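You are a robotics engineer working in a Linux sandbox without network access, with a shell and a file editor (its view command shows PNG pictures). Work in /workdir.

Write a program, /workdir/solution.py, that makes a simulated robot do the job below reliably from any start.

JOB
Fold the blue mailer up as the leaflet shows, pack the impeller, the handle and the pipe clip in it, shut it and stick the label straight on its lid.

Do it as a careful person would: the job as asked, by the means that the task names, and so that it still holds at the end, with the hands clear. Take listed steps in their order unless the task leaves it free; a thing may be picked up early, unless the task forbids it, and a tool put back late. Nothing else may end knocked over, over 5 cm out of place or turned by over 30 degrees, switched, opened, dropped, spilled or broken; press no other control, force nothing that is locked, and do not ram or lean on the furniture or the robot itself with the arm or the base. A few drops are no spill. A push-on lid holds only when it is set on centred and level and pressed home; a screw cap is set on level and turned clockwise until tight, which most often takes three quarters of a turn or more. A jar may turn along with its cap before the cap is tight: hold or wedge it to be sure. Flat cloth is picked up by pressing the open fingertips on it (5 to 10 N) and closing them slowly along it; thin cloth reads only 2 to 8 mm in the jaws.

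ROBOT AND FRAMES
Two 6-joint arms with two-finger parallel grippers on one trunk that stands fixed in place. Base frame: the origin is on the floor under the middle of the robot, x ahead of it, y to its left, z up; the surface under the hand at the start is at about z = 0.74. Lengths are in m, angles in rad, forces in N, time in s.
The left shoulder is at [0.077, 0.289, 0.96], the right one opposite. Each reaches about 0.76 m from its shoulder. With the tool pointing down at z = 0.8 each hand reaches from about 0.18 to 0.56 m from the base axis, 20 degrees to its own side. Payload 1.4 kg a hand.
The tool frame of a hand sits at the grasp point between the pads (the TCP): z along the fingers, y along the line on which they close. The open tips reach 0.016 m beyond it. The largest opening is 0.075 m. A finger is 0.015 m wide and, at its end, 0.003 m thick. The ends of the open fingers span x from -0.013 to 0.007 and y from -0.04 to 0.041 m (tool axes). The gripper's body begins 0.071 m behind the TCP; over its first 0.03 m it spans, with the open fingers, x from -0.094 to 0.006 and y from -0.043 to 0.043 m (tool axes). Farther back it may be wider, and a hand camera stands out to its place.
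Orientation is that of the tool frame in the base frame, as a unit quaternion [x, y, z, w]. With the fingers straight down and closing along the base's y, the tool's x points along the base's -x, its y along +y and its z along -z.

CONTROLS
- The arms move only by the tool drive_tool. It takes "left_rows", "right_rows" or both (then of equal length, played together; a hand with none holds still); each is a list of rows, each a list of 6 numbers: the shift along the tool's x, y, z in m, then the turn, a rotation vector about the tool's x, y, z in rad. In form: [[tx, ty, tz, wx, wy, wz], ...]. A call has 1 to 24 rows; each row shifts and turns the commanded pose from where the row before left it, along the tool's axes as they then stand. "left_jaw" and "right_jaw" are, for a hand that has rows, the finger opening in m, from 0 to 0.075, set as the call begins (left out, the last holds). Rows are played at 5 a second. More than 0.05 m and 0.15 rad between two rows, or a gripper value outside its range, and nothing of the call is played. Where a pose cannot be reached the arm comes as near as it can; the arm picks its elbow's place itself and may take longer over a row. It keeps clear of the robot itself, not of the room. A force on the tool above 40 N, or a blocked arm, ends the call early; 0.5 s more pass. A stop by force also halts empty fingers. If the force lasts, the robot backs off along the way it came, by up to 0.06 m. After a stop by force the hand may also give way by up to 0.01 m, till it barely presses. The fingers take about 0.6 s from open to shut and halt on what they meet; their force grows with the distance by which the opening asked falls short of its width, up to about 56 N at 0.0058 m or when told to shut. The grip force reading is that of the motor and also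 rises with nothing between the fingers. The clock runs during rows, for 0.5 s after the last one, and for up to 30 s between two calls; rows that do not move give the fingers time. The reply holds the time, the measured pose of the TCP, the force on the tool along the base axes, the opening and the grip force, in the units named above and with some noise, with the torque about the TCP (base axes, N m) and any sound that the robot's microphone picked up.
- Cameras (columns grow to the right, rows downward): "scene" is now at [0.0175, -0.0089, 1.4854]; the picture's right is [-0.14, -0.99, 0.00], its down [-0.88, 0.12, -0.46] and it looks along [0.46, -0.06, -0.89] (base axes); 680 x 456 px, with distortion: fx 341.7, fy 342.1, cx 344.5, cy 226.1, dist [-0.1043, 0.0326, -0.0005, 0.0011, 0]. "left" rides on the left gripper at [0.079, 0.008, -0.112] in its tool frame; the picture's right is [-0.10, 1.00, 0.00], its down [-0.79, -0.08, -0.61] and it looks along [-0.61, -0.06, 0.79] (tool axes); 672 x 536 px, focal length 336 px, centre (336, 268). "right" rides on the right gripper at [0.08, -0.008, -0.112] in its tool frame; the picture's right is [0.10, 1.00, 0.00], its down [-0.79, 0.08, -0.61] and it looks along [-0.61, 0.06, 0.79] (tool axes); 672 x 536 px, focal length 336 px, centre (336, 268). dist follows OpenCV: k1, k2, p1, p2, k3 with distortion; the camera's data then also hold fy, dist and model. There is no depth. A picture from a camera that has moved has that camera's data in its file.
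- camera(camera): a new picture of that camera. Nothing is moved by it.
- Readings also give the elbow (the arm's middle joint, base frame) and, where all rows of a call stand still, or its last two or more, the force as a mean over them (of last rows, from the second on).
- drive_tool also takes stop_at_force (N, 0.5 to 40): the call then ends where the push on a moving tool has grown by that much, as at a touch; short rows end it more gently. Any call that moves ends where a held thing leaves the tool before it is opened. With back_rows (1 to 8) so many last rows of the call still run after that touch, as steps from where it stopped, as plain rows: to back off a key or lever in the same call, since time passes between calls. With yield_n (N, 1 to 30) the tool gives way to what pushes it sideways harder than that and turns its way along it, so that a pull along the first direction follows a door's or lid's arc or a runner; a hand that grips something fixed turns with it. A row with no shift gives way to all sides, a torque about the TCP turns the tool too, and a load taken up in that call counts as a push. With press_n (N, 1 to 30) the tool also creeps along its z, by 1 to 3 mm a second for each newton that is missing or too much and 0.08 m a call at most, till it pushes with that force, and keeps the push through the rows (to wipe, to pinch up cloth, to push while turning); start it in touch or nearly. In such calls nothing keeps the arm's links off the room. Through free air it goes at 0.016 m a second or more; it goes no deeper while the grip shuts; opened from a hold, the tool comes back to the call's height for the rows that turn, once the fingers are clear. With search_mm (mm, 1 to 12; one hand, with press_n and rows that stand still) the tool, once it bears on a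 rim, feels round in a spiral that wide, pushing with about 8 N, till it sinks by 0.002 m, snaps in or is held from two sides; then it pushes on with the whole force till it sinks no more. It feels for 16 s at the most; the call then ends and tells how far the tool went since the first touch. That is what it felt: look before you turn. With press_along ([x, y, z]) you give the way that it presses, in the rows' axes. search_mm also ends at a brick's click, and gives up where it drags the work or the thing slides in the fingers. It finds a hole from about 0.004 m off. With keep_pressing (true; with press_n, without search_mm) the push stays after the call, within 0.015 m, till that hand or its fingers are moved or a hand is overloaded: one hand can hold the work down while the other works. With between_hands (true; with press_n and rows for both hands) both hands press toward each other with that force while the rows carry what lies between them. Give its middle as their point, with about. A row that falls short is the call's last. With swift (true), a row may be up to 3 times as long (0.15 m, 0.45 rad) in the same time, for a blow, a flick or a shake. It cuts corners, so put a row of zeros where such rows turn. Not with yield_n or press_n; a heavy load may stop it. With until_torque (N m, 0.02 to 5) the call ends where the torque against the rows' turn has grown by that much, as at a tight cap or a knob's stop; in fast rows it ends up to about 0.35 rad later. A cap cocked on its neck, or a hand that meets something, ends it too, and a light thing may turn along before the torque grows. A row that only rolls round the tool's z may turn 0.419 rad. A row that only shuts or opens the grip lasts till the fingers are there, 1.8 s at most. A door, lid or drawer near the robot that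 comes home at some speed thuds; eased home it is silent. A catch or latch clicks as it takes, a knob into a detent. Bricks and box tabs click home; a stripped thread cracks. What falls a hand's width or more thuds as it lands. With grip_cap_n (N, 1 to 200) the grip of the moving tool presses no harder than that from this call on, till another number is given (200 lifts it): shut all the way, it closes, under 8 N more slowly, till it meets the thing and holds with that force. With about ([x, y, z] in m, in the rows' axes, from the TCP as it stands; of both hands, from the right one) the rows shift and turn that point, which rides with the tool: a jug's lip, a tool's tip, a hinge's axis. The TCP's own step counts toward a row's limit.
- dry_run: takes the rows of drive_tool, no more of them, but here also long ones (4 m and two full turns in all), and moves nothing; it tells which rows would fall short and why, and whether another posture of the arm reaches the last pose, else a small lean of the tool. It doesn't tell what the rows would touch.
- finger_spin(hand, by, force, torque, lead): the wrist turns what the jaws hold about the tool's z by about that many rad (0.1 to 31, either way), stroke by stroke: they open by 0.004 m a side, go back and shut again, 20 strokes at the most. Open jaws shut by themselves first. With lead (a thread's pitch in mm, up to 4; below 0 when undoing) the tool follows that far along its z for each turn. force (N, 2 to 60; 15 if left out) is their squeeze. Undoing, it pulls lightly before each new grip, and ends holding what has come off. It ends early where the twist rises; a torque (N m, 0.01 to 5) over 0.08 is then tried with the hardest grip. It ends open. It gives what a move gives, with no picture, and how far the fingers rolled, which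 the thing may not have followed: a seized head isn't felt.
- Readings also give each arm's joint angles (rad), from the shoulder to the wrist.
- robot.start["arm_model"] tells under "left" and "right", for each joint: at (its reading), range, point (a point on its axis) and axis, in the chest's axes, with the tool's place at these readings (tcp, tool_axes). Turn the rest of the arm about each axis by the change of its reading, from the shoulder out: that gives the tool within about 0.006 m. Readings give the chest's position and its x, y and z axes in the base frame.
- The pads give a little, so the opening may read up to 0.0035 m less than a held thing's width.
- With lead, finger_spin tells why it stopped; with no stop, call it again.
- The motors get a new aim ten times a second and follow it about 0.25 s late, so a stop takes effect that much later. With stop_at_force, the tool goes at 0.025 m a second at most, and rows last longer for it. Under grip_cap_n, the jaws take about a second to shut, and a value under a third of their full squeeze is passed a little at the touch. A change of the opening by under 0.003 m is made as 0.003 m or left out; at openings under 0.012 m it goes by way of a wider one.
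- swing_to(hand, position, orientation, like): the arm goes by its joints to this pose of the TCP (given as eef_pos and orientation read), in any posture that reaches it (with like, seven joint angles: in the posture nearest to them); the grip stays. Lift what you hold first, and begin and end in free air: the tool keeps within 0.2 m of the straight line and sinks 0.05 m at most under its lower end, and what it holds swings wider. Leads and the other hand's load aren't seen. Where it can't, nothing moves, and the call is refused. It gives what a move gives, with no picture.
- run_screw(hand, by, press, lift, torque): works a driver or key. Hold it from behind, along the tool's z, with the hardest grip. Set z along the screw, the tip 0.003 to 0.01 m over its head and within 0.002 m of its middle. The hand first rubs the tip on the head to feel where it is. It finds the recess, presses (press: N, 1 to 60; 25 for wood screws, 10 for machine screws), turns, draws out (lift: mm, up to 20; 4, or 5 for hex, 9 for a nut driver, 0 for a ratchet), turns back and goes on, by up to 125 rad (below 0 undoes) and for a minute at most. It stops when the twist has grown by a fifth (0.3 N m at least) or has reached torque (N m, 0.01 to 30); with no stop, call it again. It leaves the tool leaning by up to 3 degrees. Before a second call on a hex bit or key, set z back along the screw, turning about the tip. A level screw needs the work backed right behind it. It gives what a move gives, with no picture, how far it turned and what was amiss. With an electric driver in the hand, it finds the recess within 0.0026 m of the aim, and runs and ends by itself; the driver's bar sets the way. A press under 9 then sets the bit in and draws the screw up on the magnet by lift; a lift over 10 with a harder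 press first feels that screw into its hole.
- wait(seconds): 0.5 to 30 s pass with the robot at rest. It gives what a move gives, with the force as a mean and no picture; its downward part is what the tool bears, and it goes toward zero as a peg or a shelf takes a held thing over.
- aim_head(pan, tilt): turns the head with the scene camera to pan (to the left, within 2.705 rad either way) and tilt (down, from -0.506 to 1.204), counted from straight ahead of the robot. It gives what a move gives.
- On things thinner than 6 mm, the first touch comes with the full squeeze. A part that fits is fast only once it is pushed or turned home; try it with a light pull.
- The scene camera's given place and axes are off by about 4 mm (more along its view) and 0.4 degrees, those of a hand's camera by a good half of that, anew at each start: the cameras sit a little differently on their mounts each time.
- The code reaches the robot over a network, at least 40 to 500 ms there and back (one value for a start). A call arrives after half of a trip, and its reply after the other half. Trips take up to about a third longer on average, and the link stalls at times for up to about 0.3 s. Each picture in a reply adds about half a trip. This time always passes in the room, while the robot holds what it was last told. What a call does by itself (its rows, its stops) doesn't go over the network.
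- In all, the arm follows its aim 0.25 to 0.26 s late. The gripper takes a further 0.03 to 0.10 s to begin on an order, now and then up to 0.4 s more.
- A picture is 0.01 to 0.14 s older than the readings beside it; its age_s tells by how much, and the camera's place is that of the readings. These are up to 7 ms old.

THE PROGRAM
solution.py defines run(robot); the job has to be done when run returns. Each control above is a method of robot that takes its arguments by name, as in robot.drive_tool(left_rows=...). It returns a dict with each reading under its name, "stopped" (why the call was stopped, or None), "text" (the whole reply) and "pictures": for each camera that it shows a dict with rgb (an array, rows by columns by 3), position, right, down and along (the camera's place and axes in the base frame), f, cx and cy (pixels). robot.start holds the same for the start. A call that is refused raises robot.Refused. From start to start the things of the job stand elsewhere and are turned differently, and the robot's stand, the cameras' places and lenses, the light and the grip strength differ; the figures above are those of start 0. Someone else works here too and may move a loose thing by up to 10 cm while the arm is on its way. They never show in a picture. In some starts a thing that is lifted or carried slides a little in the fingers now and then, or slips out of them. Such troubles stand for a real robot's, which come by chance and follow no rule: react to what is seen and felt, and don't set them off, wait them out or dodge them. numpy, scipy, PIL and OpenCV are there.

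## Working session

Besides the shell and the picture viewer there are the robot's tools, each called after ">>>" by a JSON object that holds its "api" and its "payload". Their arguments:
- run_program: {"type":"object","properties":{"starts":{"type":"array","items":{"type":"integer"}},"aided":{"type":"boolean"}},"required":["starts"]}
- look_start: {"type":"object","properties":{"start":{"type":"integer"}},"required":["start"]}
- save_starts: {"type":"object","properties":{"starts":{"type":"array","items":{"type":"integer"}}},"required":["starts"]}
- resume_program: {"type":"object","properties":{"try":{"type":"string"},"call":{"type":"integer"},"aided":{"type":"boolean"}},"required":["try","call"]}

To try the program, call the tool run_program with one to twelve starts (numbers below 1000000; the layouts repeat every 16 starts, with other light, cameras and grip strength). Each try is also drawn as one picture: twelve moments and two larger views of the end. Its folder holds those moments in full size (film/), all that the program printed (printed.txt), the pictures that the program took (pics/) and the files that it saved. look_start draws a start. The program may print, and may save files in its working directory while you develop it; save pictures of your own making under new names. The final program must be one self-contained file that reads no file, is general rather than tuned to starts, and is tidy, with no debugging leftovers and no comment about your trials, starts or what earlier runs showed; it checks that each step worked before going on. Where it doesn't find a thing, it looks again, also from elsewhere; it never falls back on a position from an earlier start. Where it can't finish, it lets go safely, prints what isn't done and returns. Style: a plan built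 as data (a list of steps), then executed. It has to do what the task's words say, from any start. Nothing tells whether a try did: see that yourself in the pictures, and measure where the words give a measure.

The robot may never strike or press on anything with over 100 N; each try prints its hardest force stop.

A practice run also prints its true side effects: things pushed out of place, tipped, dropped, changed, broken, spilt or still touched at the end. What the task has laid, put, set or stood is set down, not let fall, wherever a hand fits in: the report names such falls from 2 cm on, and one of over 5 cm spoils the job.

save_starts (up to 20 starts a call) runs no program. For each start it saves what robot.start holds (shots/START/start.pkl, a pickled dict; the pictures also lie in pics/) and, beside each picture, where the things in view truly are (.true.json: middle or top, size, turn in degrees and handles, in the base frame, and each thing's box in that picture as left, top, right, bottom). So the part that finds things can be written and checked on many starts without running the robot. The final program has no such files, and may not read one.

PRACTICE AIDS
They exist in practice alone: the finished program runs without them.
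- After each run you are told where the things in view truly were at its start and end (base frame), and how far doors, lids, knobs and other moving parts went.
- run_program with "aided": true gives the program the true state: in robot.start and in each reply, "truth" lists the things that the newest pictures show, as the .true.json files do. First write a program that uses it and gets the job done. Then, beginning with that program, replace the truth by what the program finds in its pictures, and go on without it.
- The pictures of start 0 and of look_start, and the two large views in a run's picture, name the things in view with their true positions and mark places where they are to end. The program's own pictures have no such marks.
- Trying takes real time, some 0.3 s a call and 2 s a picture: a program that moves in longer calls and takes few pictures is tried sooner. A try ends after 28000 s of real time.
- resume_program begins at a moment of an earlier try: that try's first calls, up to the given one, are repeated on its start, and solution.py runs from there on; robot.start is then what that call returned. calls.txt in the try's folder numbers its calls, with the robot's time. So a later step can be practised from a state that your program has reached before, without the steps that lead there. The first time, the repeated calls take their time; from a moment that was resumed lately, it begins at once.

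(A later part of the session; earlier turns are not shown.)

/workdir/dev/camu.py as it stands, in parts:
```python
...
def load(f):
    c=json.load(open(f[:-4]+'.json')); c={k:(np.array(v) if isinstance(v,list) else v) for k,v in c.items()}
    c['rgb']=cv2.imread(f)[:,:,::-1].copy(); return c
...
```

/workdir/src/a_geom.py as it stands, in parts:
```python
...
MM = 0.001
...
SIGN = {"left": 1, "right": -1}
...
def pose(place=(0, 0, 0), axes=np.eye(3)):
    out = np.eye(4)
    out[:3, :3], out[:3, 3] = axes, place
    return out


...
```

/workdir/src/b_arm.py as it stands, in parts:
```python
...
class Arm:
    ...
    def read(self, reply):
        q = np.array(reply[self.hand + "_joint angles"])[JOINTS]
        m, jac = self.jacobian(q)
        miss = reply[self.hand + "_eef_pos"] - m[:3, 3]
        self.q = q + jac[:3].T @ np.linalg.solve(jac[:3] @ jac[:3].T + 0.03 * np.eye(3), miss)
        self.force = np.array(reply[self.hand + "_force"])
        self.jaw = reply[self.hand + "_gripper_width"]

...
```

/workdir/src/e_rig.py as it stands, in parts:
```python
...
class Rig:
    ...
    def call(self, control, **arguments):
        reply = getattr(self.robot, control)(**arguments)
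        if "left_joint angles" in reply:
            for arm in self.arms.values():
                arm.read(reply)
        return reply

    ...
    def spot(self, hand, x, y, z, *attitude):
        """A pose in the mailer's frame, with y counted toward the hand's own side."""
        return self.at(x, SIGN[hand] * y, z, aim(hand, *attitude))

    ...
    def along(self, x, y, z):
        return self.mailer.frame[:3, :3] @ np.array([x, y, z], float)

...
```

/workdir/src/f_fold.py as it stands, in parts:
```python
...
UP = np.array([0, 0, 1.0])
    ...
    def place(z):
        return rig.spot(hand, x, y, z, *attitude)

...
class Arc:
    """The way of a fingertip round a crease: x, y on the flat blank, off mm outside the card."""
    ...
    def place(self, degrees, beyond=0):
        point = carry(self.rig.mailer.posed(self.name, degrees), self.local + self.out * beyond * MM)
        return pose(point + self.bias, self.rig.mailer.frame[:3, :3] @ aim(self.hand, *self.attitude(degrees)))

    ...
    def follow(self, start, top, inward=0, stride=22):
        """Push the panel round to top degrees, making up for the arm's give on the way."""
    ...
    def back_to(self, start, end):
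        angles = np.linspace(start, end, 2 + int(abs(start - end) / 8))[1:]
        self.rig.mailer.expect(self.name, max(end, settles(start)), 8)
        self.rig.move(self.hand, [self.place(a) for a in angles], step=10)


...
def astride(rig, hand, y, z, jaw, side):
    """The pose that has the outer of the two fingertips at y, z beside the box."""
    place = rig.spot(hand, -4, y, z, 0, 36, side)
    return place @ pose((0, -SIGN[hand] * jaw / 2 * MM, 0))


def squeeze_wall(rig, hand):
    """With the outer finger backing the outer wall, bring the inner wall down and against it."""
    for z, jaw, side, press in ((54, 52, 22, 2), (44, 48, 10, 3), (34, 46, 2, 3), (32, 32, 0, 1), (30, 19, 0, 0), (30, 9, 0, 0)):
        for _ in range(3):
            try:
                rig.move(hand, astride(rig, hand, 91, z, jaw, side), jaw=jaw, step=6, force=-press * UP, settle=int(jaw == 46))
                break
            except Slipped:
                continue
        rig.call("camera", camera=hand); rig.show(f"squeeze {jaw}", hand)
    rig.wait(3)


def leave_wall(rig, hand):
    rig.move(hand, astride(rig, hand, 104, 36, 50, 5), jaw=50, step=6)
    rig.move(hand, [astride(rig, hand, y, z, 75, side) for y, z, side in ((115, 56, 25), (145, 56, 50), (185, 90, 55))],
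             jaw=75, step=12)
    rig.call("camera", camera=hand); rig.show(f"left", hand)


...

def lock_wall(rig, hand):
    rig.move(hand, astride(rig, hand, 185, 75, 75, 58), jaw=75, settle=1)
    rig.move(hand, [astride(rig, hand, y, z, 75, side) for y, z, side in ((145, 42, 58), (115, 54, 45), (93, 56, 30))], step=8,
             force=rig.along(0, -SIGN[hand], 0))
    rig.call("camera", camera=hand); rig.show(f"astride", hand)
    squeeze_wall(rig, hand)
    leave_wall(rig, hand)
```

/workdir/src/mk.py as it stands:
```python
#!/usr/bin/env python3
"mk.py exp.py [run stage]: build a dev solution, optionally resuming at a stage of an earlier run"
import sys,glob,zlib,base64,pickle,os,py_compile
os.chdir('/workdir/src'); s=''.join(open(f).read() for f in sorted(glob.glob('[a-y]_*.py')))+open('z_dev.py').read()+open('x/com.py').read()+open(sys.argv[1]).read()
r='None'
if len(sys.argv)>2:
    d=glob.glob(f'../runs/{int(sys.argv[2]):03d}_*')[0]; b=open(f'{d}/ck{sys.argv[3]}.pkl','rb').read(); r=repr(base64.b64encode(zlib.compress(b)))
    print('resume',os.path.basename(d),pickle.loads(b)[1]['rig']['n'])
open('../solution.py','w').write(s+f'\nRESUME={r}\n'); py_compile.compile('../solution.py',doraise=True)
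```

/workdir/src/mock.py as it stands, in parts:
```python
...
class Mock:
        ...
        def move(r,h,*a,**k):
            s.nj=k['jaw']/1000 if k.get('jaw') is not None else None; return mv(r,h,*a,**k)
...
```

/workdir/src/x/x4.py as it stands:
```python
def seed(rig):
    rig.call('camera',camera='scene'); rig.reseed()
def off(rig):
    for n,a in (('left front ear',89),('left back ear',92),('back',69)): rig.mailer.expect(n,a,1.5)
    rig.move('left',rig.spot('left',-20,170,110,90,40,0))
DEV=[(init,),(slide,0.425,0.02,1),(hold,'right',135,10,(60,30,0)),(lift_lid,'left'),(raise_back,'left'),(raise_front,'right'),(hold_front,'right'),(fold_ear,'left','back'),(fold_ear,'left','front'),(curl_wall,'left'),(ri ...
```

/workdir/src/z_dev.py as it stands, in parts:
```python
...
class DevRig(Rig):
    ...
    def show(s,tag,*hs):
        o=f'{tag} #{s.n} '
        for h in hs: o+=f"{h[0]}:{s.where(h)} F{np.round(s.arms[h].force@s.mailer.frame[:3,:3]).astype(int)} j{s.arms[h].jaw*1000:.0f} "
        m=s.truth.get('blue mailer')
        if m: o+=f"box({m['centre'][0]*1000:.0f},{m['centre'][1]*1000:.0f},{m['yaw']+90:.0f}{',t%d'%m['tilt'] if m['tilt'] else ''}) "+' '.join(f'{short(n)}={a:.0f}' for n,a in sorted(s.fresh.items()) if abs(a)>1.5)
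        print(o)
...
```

View /tmp/m.png

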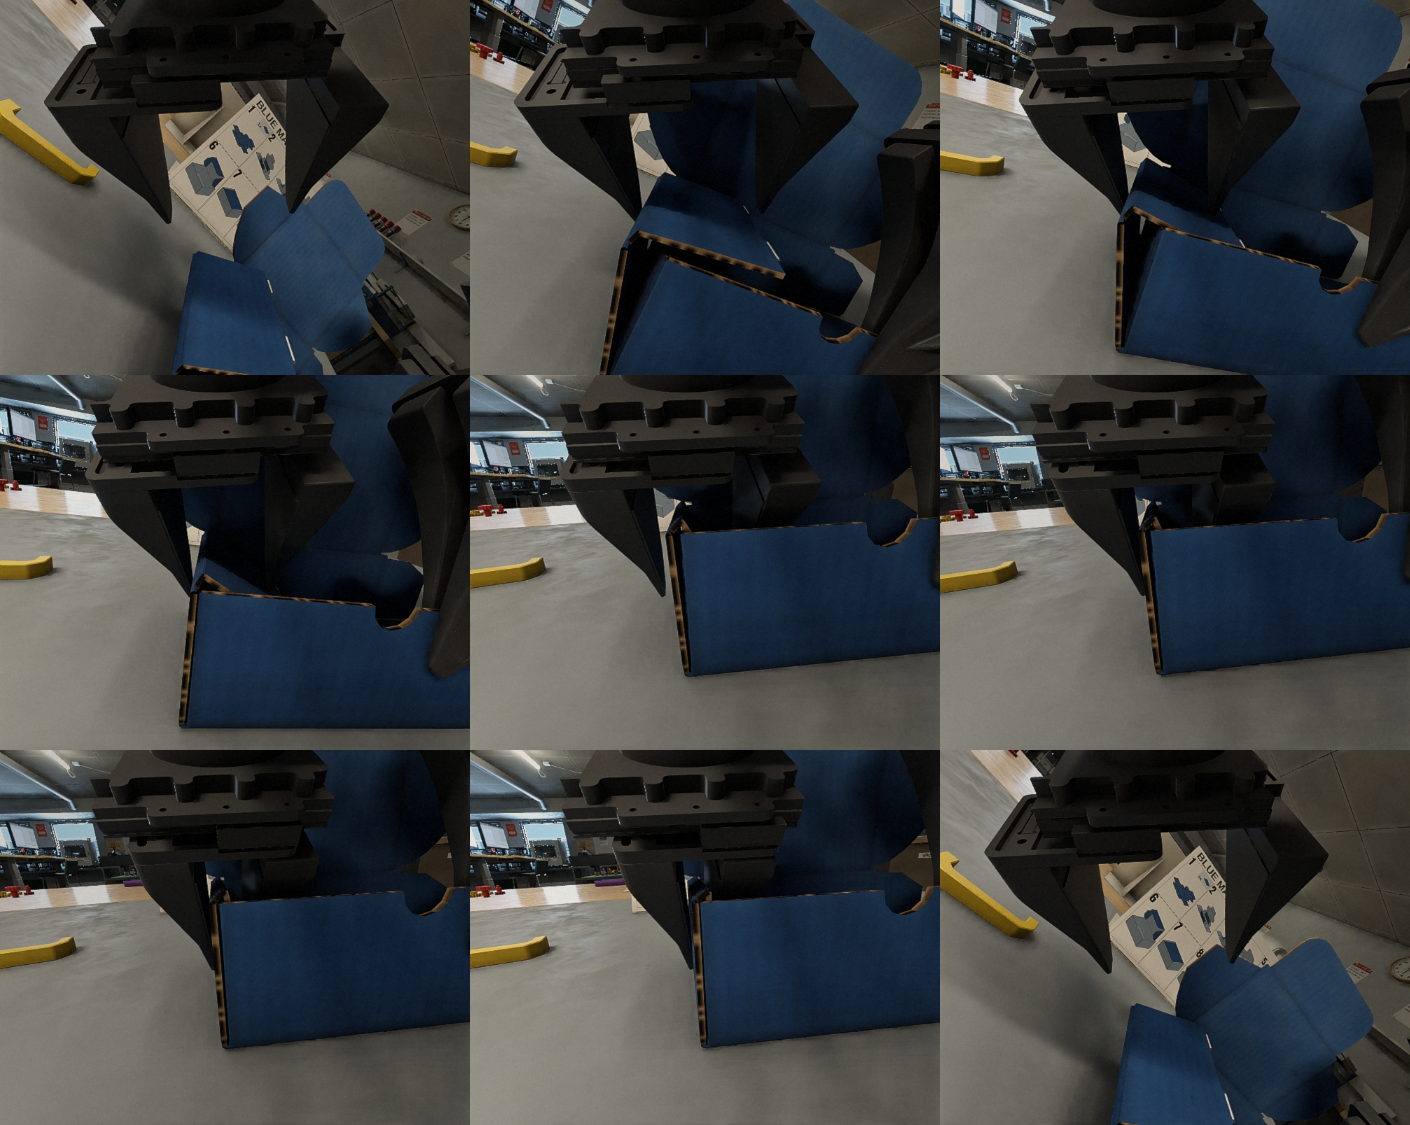

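```bash
cd /workdir/src; python3 - <<'E'
s=open('f_fold.py').read()
a=s.index('def squeeze_wall'); b=s.index('def leave_wall')
s=s[:a]+'''def stroke(rig, hand, z, jaw, side, inward, down, **options):
    """Slide the outer finger down the outer wall to height z."""
    for _ in range(3):
        try:
            rig.move(hand, astride(rig, hand, 91, z, jaw, side), step=4, swing=4,
                     force=rig.along(0, -SIGN[hand] * inward, -down), **{"jaw": jaw, **options})
            break
        except Slipped:
            continue
    rig.call("camera", camera=hand); rig.show(f"stroke {z} {jaw}", hand)


def squeeze_wall(rig, hand):
    """With the outer finger backing the outer wall, wipe the inner wall down and against it."""
    for z, jaw, side, inward, down in ((56, 46, 22, 3, 1), (52, 38, 8, 2.5, 4), (44, 34, 0, 1.5, 5), (35, 26, 0, 1, 5), (29, 17, 0, 0, 4)):
        stroke(rig, hand, z, jaw, side, inward, down)


'''+s[b:]
a=s.index('def lock_wall')
s=s[:a]+'''def lock_wall(rig, hand):
    rig.move(hand, astride(rig, hand, 185, 75, 75, 58), jaw=75, settle=1)
    rig.move(hand, [astride(rig, hand, y, z, 75, side) for y, z, side in ((145, 42, 58), (115, 52, 48), (91, 56, 36))], step=8,
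             force=[rig.along(0, -SIGN[hand] * f, 0) for f in (0, 1, 3)])
    rig.call("camera", camera=hand); rig.show(f"astride", hand)
    squeeze_wall(rig, hand)
    stroke(rig, hand, 26, 10, 0, 0, 3)
    for down in (4, 10, 16, 22):
        rig.move(hand, astride(rig, hand, 91, 22, 10, 0), jaw=0, grip_cap_n=7, force=-down * UP, rest=5)
        rig.call("camera", camera=hand); rig.show(f"drag {down}", hand)
    rig.move(hand, rig.arms[hand].tip, grip_cap_n=200, jaw=30)
    leave_wall(rig, hand)
'''
open('f_fold.py','w').write(s)
E
./mk.py x/x4.py 49 11 && python3 mock.py 11
```

```text
resume 049_start11 232
== 11 lock_wall left @232 l:left front ear 0@245-253(-4,86,22) l:cross -20@247-253(-4,86,22) l:cplate 0@253-253(-4,86,22)
== 12 stop @259
```

>>> {"api": "resume_program", "payload": {"try": "049_start11", "call": 232, "aided": true}}

```text
start 11: the program ran to its end; ended at 492 s after 28 calls; force stops 0; side effects: wp mailer front is still touched; picture: runs/050_start11/film.png
truly, at the start (base frame, m): blue mailer middle [0.256, 0.042, 0.741], turned -98.0 degrees; impeller middle [0.341, 0.363, 0.748], turned -130.0 degrees; blue mailer inside top [0.26, 0.042, 0.743], turned -98.0 degrees; handle middle [0.527, 0.298, 0.748], turned 97.0 degrees; pipe clip middle [0.423, 0.427, 0.748], turned 170.0 degrees; label middle [0.232, -0.3, 0.815], turned -119.0 degrees; label feeder middle [0.264, -0.319, 0.777], turned -119.0 degrees; blue mailer right lid wing middle [0.419, -0.084, 0.741], turned to 0.0 degrees (shut 90.0, open 0.0); blue mailer right inner wall middle [0.228, -0.152, 0.741], turned to 0.0 degrees (shut 90.0, open 0.0); blue mailer right back ear middle [0.329, -0.079, 0.741], turned to 0.0 degrees (shut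 90.0, open 0.0); blue mailer right wall top middle [0.234, -0.116, 0.741], turned to 0.0 degrees (shut 90.0, open 0.0); blue mailer right outer wall middle [0.239, -0.079, 0.741], turned to -0.0 degrees (shut 90.0, open 0.0); blue mailer lid middle [0.434, 0.017, 0.741], turned to -0.0 degrees (shut 90.0, open 0.0); blue mailer tuck flap middle [0.518, 0.006, 0.741], turned to -0.0 degrees (shut 90.0, open 0.0); blue mailer back wall middle [0.346, 0.03, 0.741], turned to -0.0 degrees (shut 90.0, open 0.0); blue mailer left inner wall middle [0.283, 0.237, 0.741], turned to 0.0 degrees (shut 90.0, open 0.0)
truly, at the end (base frame, m): blue mailer middle [0.394, 0.019, 0.741], turned -97.0 degrees; impeller middle [0.341, 0.363, 0.748], turned -130.0 degrees; blue mailer inside top [0.398, 0.019, 0.743], turned -97.0 degrees; handle middle [0.527, 0.298, 0.748], turned 97.0 degrees; pipe clip middle [0.423, 0.427, 0.748], turned 170.0 degrees; label middle [0.232, -0.3, 0.815], turned -119.0 degrees; blue mailer front wall middle [0.338, 0.026, 0.775], turned to 90.8 degrees (shut 90.0, open 0.0); blue mailer right front ear middle [0.326, -0.083, 0.774], turned to 1.1 degrees (shut 90.0, open 0.0); blue mailer left wall top middle [0.41, 0.155, 0.793], turned to 33.0 degrees (shut 90.0, open 0.0); blue mailer left inner wall middle [0.407, 0.127, 0.814], turned to 70.9 degrees (shut 90.0, open 0.0); blue mailer left lid wing middle [0.463, 0.113, 0.864], turned to 15.8 degrees (shut 90.0, open 0.0); blue mailer right outer wall middle [0.379, -0.102, 0.742], turned to 0.4 degrees (shut 90.0, open 0.0); blue mailer left outer wall middle [0.407, 0.131, 0.766], turned to 45.2 degrees (shut 90.0, open 0.0); blue mailer back wall middle [0.453, 0.012, 0.775], turned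 to 84.1 degrees (shut 90.0, open 0.0); blue mailer left front ear middle [0.373, 0.108, 0.774], turned to 89.2 degrees (shut 90.0, open 0.0); blue mailer left back ear middle [0.439, 0.101, 0.777], turned to 86.1 degrees (shut 90.0, open 0.0)
truly, parts that move: blue mailer right lid wing turns from 90 (shut) to 0 (open) degrees: 0 at the start, 0 to 0 on the way, 0 at the end; blue mailer right inner wall turns from 90 (shut) to 0 (open) degrees: 0 at the start, 0 to 0 on the way, 0 at the end; blue mailer right back ear turns from 90 (shut) to 0 (open) degrees: 0 at the start, 0 to 0 on the way, 0 at the end; blue mailer right wall top turns from 90 (shut) to 0 (open) degrees: 0 at the start, 0 to 9 on the way, 1.2 at the end; blue mailer right outer wall turns from 90 (shut) to 0 (open) degrees: -0 at the start, -0 to 2.7 on the way, 0.4 at the end; blue mailer lid turns from 90 (shut) to 0 (open) degrees: -0 at the start, -0 to 8.5 on the way, 4.6 at the end; blue mailer tuck flap turns from 90 (shut) to 0 (open) degrees: -0 at the start, -0 to -0 on the way, -0 at the end; blue mailer back wall turns from 90 (shut) to 0 (open) degrees: -0 at the start, -0 to 88.3 on the way, 84.1 at the end
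== 11 lock_wall left @232 t=452.2
astride #236 l:[-5.4 55.3 81. ] F[-1  1 -4] j75 box(394,19,-7) back=84 front=91 lbe=90 lfe=90 li=67 lo=90 lt=32 lw=16 lid=5
stroke 56 46 #238 l:[-5.2 63.6 64.5] F[-3  2  3] j46 box(394,19,-7) back=84 front=91 lbe=90 lfe=90 li=70 lo=90 lt=33 lw=16
stroke 52 38 #240 l:[-12.8  68.1  45.9] F[-3  1  2] j38 box(394,19,-7) back=84 front=91 lbe=89 lfe=89 li=93 lo=86 lt=45 lw=16
stroke 44 34 #242 l:[-18.6  70.3  30.1] F[-2  2  2] j32 box(394,19,-7) back=84 front=91 lbe=89 lfe=89 li=106 lo=88 lt=50 lw=16
stroke 35 26 #244 l:[-20.6  73.7  21.8] F[ 1 -2  3] j26 box(394,19,-7) back=84 front=91 lbe=90 lfe=90 li=111 lo=89 lt=52 lw=16
stroke 29 17 #246 l:[-17.1  78.7  17.8] F[ 0 -2  4] j16 box(394,19,-7) back=84 front=91 lbe=90 lfe=90 li=119 lo=90 lt=54 lw=16
stroke 26 10 #248 l:[-15.1  81.3  16.2] F[-1 -3  3] j10 box(394,18,-7) back=84 front=91 lbe=90 lfe=90 li=120 lo=90 lt=59 lw=16
drag 4 #250 l:[-15.1  81.6  15.6] F[-3 -2 10] j9 box(394,18,-7) back=84 front=91 lbe=90 lfe=90 li=120 lo=90 lt=60 lw=16
drag 10 #252 l:[-16.   81.5  14.3] F[-1 -1 16] j9 box(394,18,-7) back=84 front=91 lbe=90 lfe=90 li=120 lo=90 lt=60 lw=16
drag 16 #254 l:[-18.3  82.2  12.7] F[-1 -2 20] j9 box(394,18,-7) back=84 front=91 lbe=90 lfe=90 li=120 lo=90 lt=60 lw=16
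drag 22 #256 l:[-22.9  84.    7.9] F[-2 -2 23] j9 box(394,18,-7) back=84 front=91 lbe=90 lfe=90 li=119 lo=90 lt=60 lw=16
left #260 l:[ -5.  162.7 121.4] F[ 0 -1 -3] j75 box(394,19,-7) back=84 front=91 lbe=86 lfe=89 li=71 lo=45 lt=33 lw=16
== 12 stop @260 t=491.6
```

```bash
cd /workdir/src; cat > x/x6.py <<'E'
def t1(rig):
    hand='left'
    rig.move(hand, astride(rig, hand, 185, 75, 75, 58), jaw=75, settle=1)
    rig.move(hand, [astride(rig, hand, y, z, 75, side) for y, z, side in ((145, 42, 58), (115, 52, 48), (91, 56, 36))], step=8,
             force=[rig.along(0, -SIGN[hand] * f, 0) for f in (0, 1, 3)])
    squeeze_wall(rig, hand)
    stroke(rig, hand, 30, 10, 0, 0, 1)
    rig.move(hand, rig.arms[hand].goal, jaw=0, grip_cap_n=7, force=-3 * UP, rest=5)
def t2(rig):
    g=rig.arms['right'].goal
    rig.move('right',g,jaw=30,rest=3)
    rig.call("camera", camera='left'); rig.show('released','left')
    rig.move('right',[g@pose((0,0,-0.07)),rig.spot('right',-20,200,150,45,30,20),rig.spot('right',110,200,120,0,10,68)])
    arc = Arc(rig, 'right', "back", 150, -60, 6, lambda a: (0, 10, 68))
    rig.move('right', [pose(rig.along(0, -110, 20) * MM) @ arc.place(65), arc.place(65)], jaw=0)
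    a=65
    for b in (86,90,93,96,99):
        arc.follow(a,b); a=b
        rig.call("camera", camera='left'); rig.show(f'push {b}','left')
    arc.back_to(96, 66)
    rig.call("camera", camera='left'); rig.show(f'back','left')
def t3(rig):
    hand='left'
    for down in (10, 16):
        rig.move(hand, astride(rig, hand, 91, 22, 10, 0), jaw=0, grip_cap_n=7, force=-down * UP, rest=5)
        rig.call("camera", camera=hand); rig.show(f"drag {down}", hand)
    rig.move(hand, rig.arms[hand].tip, grip_cap_n=200, jaw=30)
    leave_wall(rig, hand)
DEV=[(stop,)]*11+[(t1,),(t2,),(t3,),(stop,)]
E
./mk.py x/x6.py 49 11 && python3 mock.py 11
```

```text
resume 049_start11 232
== 11 t1 @232 l:left front ear 0@244-246(-4,86,30) l:cross -20@246-246(-4,86,30)
== 12 t2 @247 r:right wing -4@251-263(58,-60,95) r:cross -20@251-263(82,-60,92)
== 13 t3 @265 l:left front ear 0@265-267(-4,86,22) l:cross -20@265-267(-4,86,22)
== 14 stop @273
```

>>> {"api": "resume_program", "payload": {"try": "049_start11", "call": 232, "aided": true}}

```text
start 11: the program ran to its end; ended at 522 s after 44 calls; force stops 0; side effects: none; picture: runs/051_start11/film.png
truly, at the start (base frame, m): blue mailer middle [0.256, 0.042, 0.741], turned -98.0 degrees; impeller middle [0.341, 0.363, 0.748], turned -130.0 degrees; blue mailer inside top [0.26, 0.042, 0.743], turned -98.0 degrees; handle middle [0.527, 0.298, 0.748], turned 97.0 degrees; pipe clip middle [0.423, 0.427, 0.748], turned 170.0 degrees; label middle [0.232, -0.3, 0.815], turned -119.0 degrees; label feeder middle [0.264, -0.319, 0.777], turned -119.0 degrees; blue mailer right lid wing middle [0.419, -0.084, 0.741], turned to 0.0 degrees (shut 90.0, open 0.0); blue mailer right inner wall middle [0.228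, -0.152, 0.741], turned to 0.0 degrees (shut 90.0, open 0.0); blue mailer right back ear middle [0.329, -0.079, 0.741], turned to 0.0 degrees (shut 90.0, open 0.0); blue mailer right wall top middle [0.234, -0.116, 0.741], turned to 0.0 degrees (shut 90.0, open 0.0); blue mailer right outer wall middle [0.239, -0.079, 0.741], turned to -0.0 degrees (shut 90.0, open 0.0); blue mailer lid middle [0.434, 0.017, 0.741], turned to -0.0 degrees (shut 90.0, open 0.0); blue mailer tuck flap middle [0.518, 0.006, 0.741], turned to -0.0 degrees (shut 90.0, open 0.0); blue mailer back wall middle [0.346, 0.03, 0.741], turned to -0.0 degrees (shut 90.0, open 0.0); blue mailer left inner wall middle [0.283, 0.237, 0.741], turned to 0.0 degrees (shut 90.0, open 0.0)
truly, at the end (base frame, m): blue mailer middle [0.399, 0.009, 0.741], turned -102.0 degrees; impeller middle [0.341, 0.363, 0.748], turned -130.0 degrees; blue mailer inside top [0.403, 0.009, 0.743], turned -102.0 degrees; handle middle [0.527, 0.298, 0.748], turned 97.0 degrees; pipe clip middle [0.423, 0.427, 0.748], turned 170.0 degrees; label middle [0.232, -0.3, 0.815], turned -119.0 degrees; blue mailer right lid wing middle [0.451, -0.106, 0.863], turned to 1.4 degrees (shut 90.0, open 0.0); blue mailer lid middle [0.472, -0.006, 0.863], turned to 3.9 degrees (shut 90.0, open 0.0); blue mailer left inner wall middle [0.424, 0.128, 0.817], turned to 61.7 degrees (shut 90.0, open 0.0); blue mailer right back ear middle [0.44, -0.111, 0.773], turned to -5.3 degrees (shut 90.0, open 0.0); blue mailer back wall middle [0.46, -0.003, 0.775], turned to 79.8 degrees (shut 90.0, open 0.0); blue mailer left wall top middle [0.428, 0.148, 0.789], turned to 28.7 degrees (shut 90.0, open 0.0); blue mailer left lid wing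 middle [0.486, 0.095, 0.864], turned to 15.9 degrees (shut 90.0, open 0.0); blue mailer left outer wall middle [0.423, 0.121, 0.764], turned to 40.2 degrees (shut 90.0, open 0.0); blue mailer left front ear middle [0.364, 0.105, 0.783], turned to 87.4 degrees (shut 90.0, open 0.0); blue mailer tuck flap middle [0.481, -0.008, 0.948], turned to -0.5 degrees (shut 90.0, open 0.0)
truly, parts that move: blue mailer right lid wing turns from 90 (shut) to 0 (open) degrees: 0 at the start, 0 to 6.9 on the way, 1.4 at the end; blue mailer right inner wall turns from 90 (shut) to 0 (open) degrees: 0 at the start, 0 to 0 on the way, 0 at the end; blue mailer right back ear turns from 90 (shut) to 0 (open) degrees: 0 at the start, -5.3 to 0 on the way, -5.3 at the end; blue mailer right wall top turns from 90 (shut) to 0 (open) degrees: 0 at the start, 0 to 1.2 on the way, 1.2 at the end; blue mailer right outer wall turns from 90 (shut) to 0 (open) degrees: -0 at the start, -0 to 0.5 on the way, 0.5 at the end; blue mailer lid turns from 90 (shut) to 0 (open) degrees: -0 at the start, -0 to 8.5 on the way, 3.9 at the end; blue mailer tuck flap turns from 90 (shut) to 0 (open) degrees: -0 at the start, -0.5 to -0 on the way, -0.5 at the end; blue mailer back wall turns from 90 (shut) to 0 (open) degrees: -0 at the start, -0 to 85.1 on the way, 79.8 at the end
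 j16 box(394,18,-7) back=84 front=91 lbe=90 lfe=90 li=118 lo=90 lt=54 lw=16 rbe=-5
stroke 30 10 #247 l:[-12.9  81.5  23.2] F[ 1 -2  1] j11 box(395,19,-7) back=84 front=91 lbe=90 lfe=90 li=121 lo=90 lt=57 lw=16 rbe=-5
== 12 t2 @248 t=475.5
released #250 l:[-13.5  83.2  22.4] F[ 2 -2  0] j9 box(394,20,-8) back=84 front=91 lbe=90 lfe=90 li=120 lo=90 lt=60 lw=16 rbe=-5
  arc 86 now 87 b-2 shift[ 5.4 -0.9  4. ] #254 r:[ 67.9 -60.5  92.8] F[ 4  1 -3] j0 box(393,22,-9) back=84 front=91 lbe=90 lfe=90 li=120 lo=90 lt=60 lw=16 lid=5 rbe=-5 rw=5
push 86 #255 l:[-14.2  84.7  22.2] F[ 1 -2  1] j9 box(393,22,-9) back=84 front=91 lbe=90 lfe=90 li=120 lo=90 lt=60 lw=16 lid=5 rbe=-5 rw=5
  arc 90 now 91 b-3 shift[1.8 0.8 1.8] #256 r:[ 60.1 -61.4  92.5] F[ 4  0 -4] j0 box(391,22,-10) back=84 front=91 lbe=90 lfe=90 li=119 lo=90 lt=60 lw=16 lid=7 rbe=-5 rw=7
push 90 #257 l:[-14.6  84.9  22.2] F[ 1 -2  0] j9 box(391,22,-10) back=84 front=91 lbe=90 lfe=90 li=119 lo=90 lt=60 lw=16 lid=7 rbe=-5 rw=7
  arc 93 now 93 b-3 shift[-0.1  1.4  2. ] #258 r:[ 58.  -62.   92.3] F[ 5  0 -3] j0 box(390,22,-10) back=84 front=91 lbe=90 lfe=90 li=119 lo=90 lt=60 lw=16 lid=7 rbe=-5 rw=6
push 93 #259 l:[-14.8  84.9  22.1] F[ 1 -1  0] j9 box(390,22,-10) back=84 front=91 lbe=90 lfe=90 li=119 lo=90 lt=60 lw=16 lid=7 rbe=-5 rw=6
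  arc 96 now 95 b-2 shift[-2.9  3.9  3.4] #261 r:[ 54.5 -62.4  92.8] F[ 6 -1 -3] j0 box(388,23,-11) back=85 front=91 lbe=90 lfe=90 li=119 lo=90 lt=61 lw=16 lid=8 rbe=-5 rw=6
push 96 #262 l:[-15.3  85.1  22.2] F[ 1 -1  0] j9 box(388,23,-11) back=85 front=91 lbe=90 lfe=90 li=119 lo=90 lt=61 lw=16 lid=8 rbe=-5 rw=6
  arc 99 now 98 b-1 shift[-6.7  6.3  4. ] #265 r:[ 49.5 -62.3  93.7] F[ 6 -3 -3] j0 box(385,23,-12) back=85 front=90 lbe=90 lfe=90 li=119 lo=90 lt=61 lw=16 lid=8 rbe=-5 rw=6
push 99 #266 l:[-16.3  85.8  22.1] F[0 0 0] j9 box(385,23,-12) back=85 front=90 lbe=90 lfe=90 li=119 lo=90 lt=61 lw=16 lid=8 rbe=-5 rw=6
back #268 l:[-16.4  85.9  22. ] F[ 1 -1  0] j9 box(388,23,-10) back=85 front=90 lbe=90 lfe=90 li=119 lo=90 lt=61 lw=16 lid=5 rbe=-5
== 13 t3 @268 t=508.7
drag 10 #270 l:[-17.9  86.2  18.8] F[-7  0 22] j9 box(388,23,-10) back=85 front=90 lbe=90 lfe=90 li=119 lo=90 lt=61 lw=16 lid=5 rbe=-5
drag 16 #272 l:[-20.5  87.1  14. ] F[-6  1 27] j9 box(389,23,-10) back=85 front=90 lbe=90 lfe=90 li=118 lo=90 lt=62 lw=16 lid=5 rbe=-5
left #276 l:[ -5.5 162.1 121.2] F[ 0 -1 -3] j75 box(399,9,-12) back=80 lbe=90 lfe=87 li=62 lo=40 lt=29 lw=16 lid=4 rbe=-5
== 14 stop @276 t=521.8
```

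```bash
cd /workdir/runs/051_start11; ls | head -30; ls pics | tail -5; python3 - <<'E'
import pickle,glob
for n in (13,):
    k,st=pickle.load(open(f'ck{n}.pkl','rb'))
    for name,t in st['rig']['truth'].items():
        if 'left' in name or 'back' in name or name=='blue mailer' or 'front' in name: print(t)
E
```

```text
calls.txt
ck11.pkl
ck12.pkl
ck13.pkl
ck14.pkl
film
film.png
pics
printed.txt
solution.py
326_left.png
328_left.json
328_left.png
332_left.json
332_left.png
{'name': 'blue mailer', 'centre': [0.388, 0.023, 0.742], 'size': [0.176, 0.113, 0.003], 'yaw': -100.0, 'tilt': 0, 'foot_top_z': [0.74, 0.743]}
{'name': 'blue mailer right back ear', 'centre': [0.429, -0.096, 0.774], 'handles': [[0.428, -0.115, 0.77]], 'moves': 'turns', 'axis': [-0.08, 0.02, -1.0], 'pivot': [0.432, -0.071, 0.776], 'now': -5.3, 'shut_open': [90.0, 0.0]}
{'name': 'blue mailer back wall', 'centre': [0.447, 0.013, 0.776], 'moves': 'turns', 'axis': [-0.18, -0.98, 0.0], 'pivot': [0.444, 0.013, 0.742], 'now': 85.1, 'shut_open': [90.0, 0.0]}
{'name': 'blue mailer left inner wall', 'centre': [0.403, 0.104, 0.779], 'handles': [[0.403, 0.104, 0.753]], 'moves': 'turns', 'axis': [0.98, -0.18, 0.0], 'pivot': [0.403, 0.104, 0.813], 'now': 118.9, 'shut_open': [90.0, 0.0]}
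{'name': 'blue mailer left wall top', 'centre': [0.403, 0.107, 0.811], 'moves': 'turns', 'axis': [0.98, -0.18, 0.0], 'pivot': [0.404, 0.11, 0.81], 'now': 60.8, 'shut_open': [90.0, 0.0]}
{'name': 'blue mailer left outer wall', 'centre': [0.404, 0.11, 0.776], 'moves': 'turns', 'axis': [0.98, -0.18, 0.0], 'pivot': [0.404, 0.11, 0.742], 'now': 90.3, 'shut_open': [90.0, 0.0]}
{'name': 'blue mailer left front ear', 'centre': [0.373, 0.113, 0.774], 'handles': [[0.392, 0.109, 0.77]], 'moves': 'turns', 'axis': [-0.01, 0.0, -1.0], 'pivot': [0.348, 0.117, 0.776], 'now': 89.9, 'shut_open': [90.0, 0.0]}
{'name': 'blue mailer left back ear', 'centre': [0.437, 0.101, 0.776], 'handles': [[0.418, 0.104, 0.774]], 'moves': 'turns', 'axis': [0.08, -0.02, 1.0], 'pivot': [0.462, 0.096, 0.776], 'now': 89.9, 'shut_open': [90.0, 0.0]}
{'name': 'blue mailer front wall', 'centre': [0.333, 0.033, 0.775], 'moves': 'turns', 'axis': [0.18, 0.98, 0.0], 'pivot': [0.333, 0.033, 0.742], 'now': 90.4, 'shut_open': [90.0, 0.0]}
{'name': 'blue mailer left lid wing', 'centre': [0.461, 0.113, 0.864], 'handles': [[0.459, 0.139, 0.875]], 'moves': 'turns', 'axis': [0.01, 0.0, 1.0], 'pivot': [0.464, 0.088, 0.863], 'now': 15.8, 'shut_open': [90.0, 0.0]}
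{'name': 'blue mailer right front ear', 'centre': [0.324, -0.081, 0.774], 'handles': [[0.322, -0.1, 0.77]], 'moves': 'turns', 'axis': [0.01, 0.0, 1.0], 'pivot': [0.327, -0.056, 0.776], 'now': 1.1, 'shut_open': [90.0, 0.0]}
```

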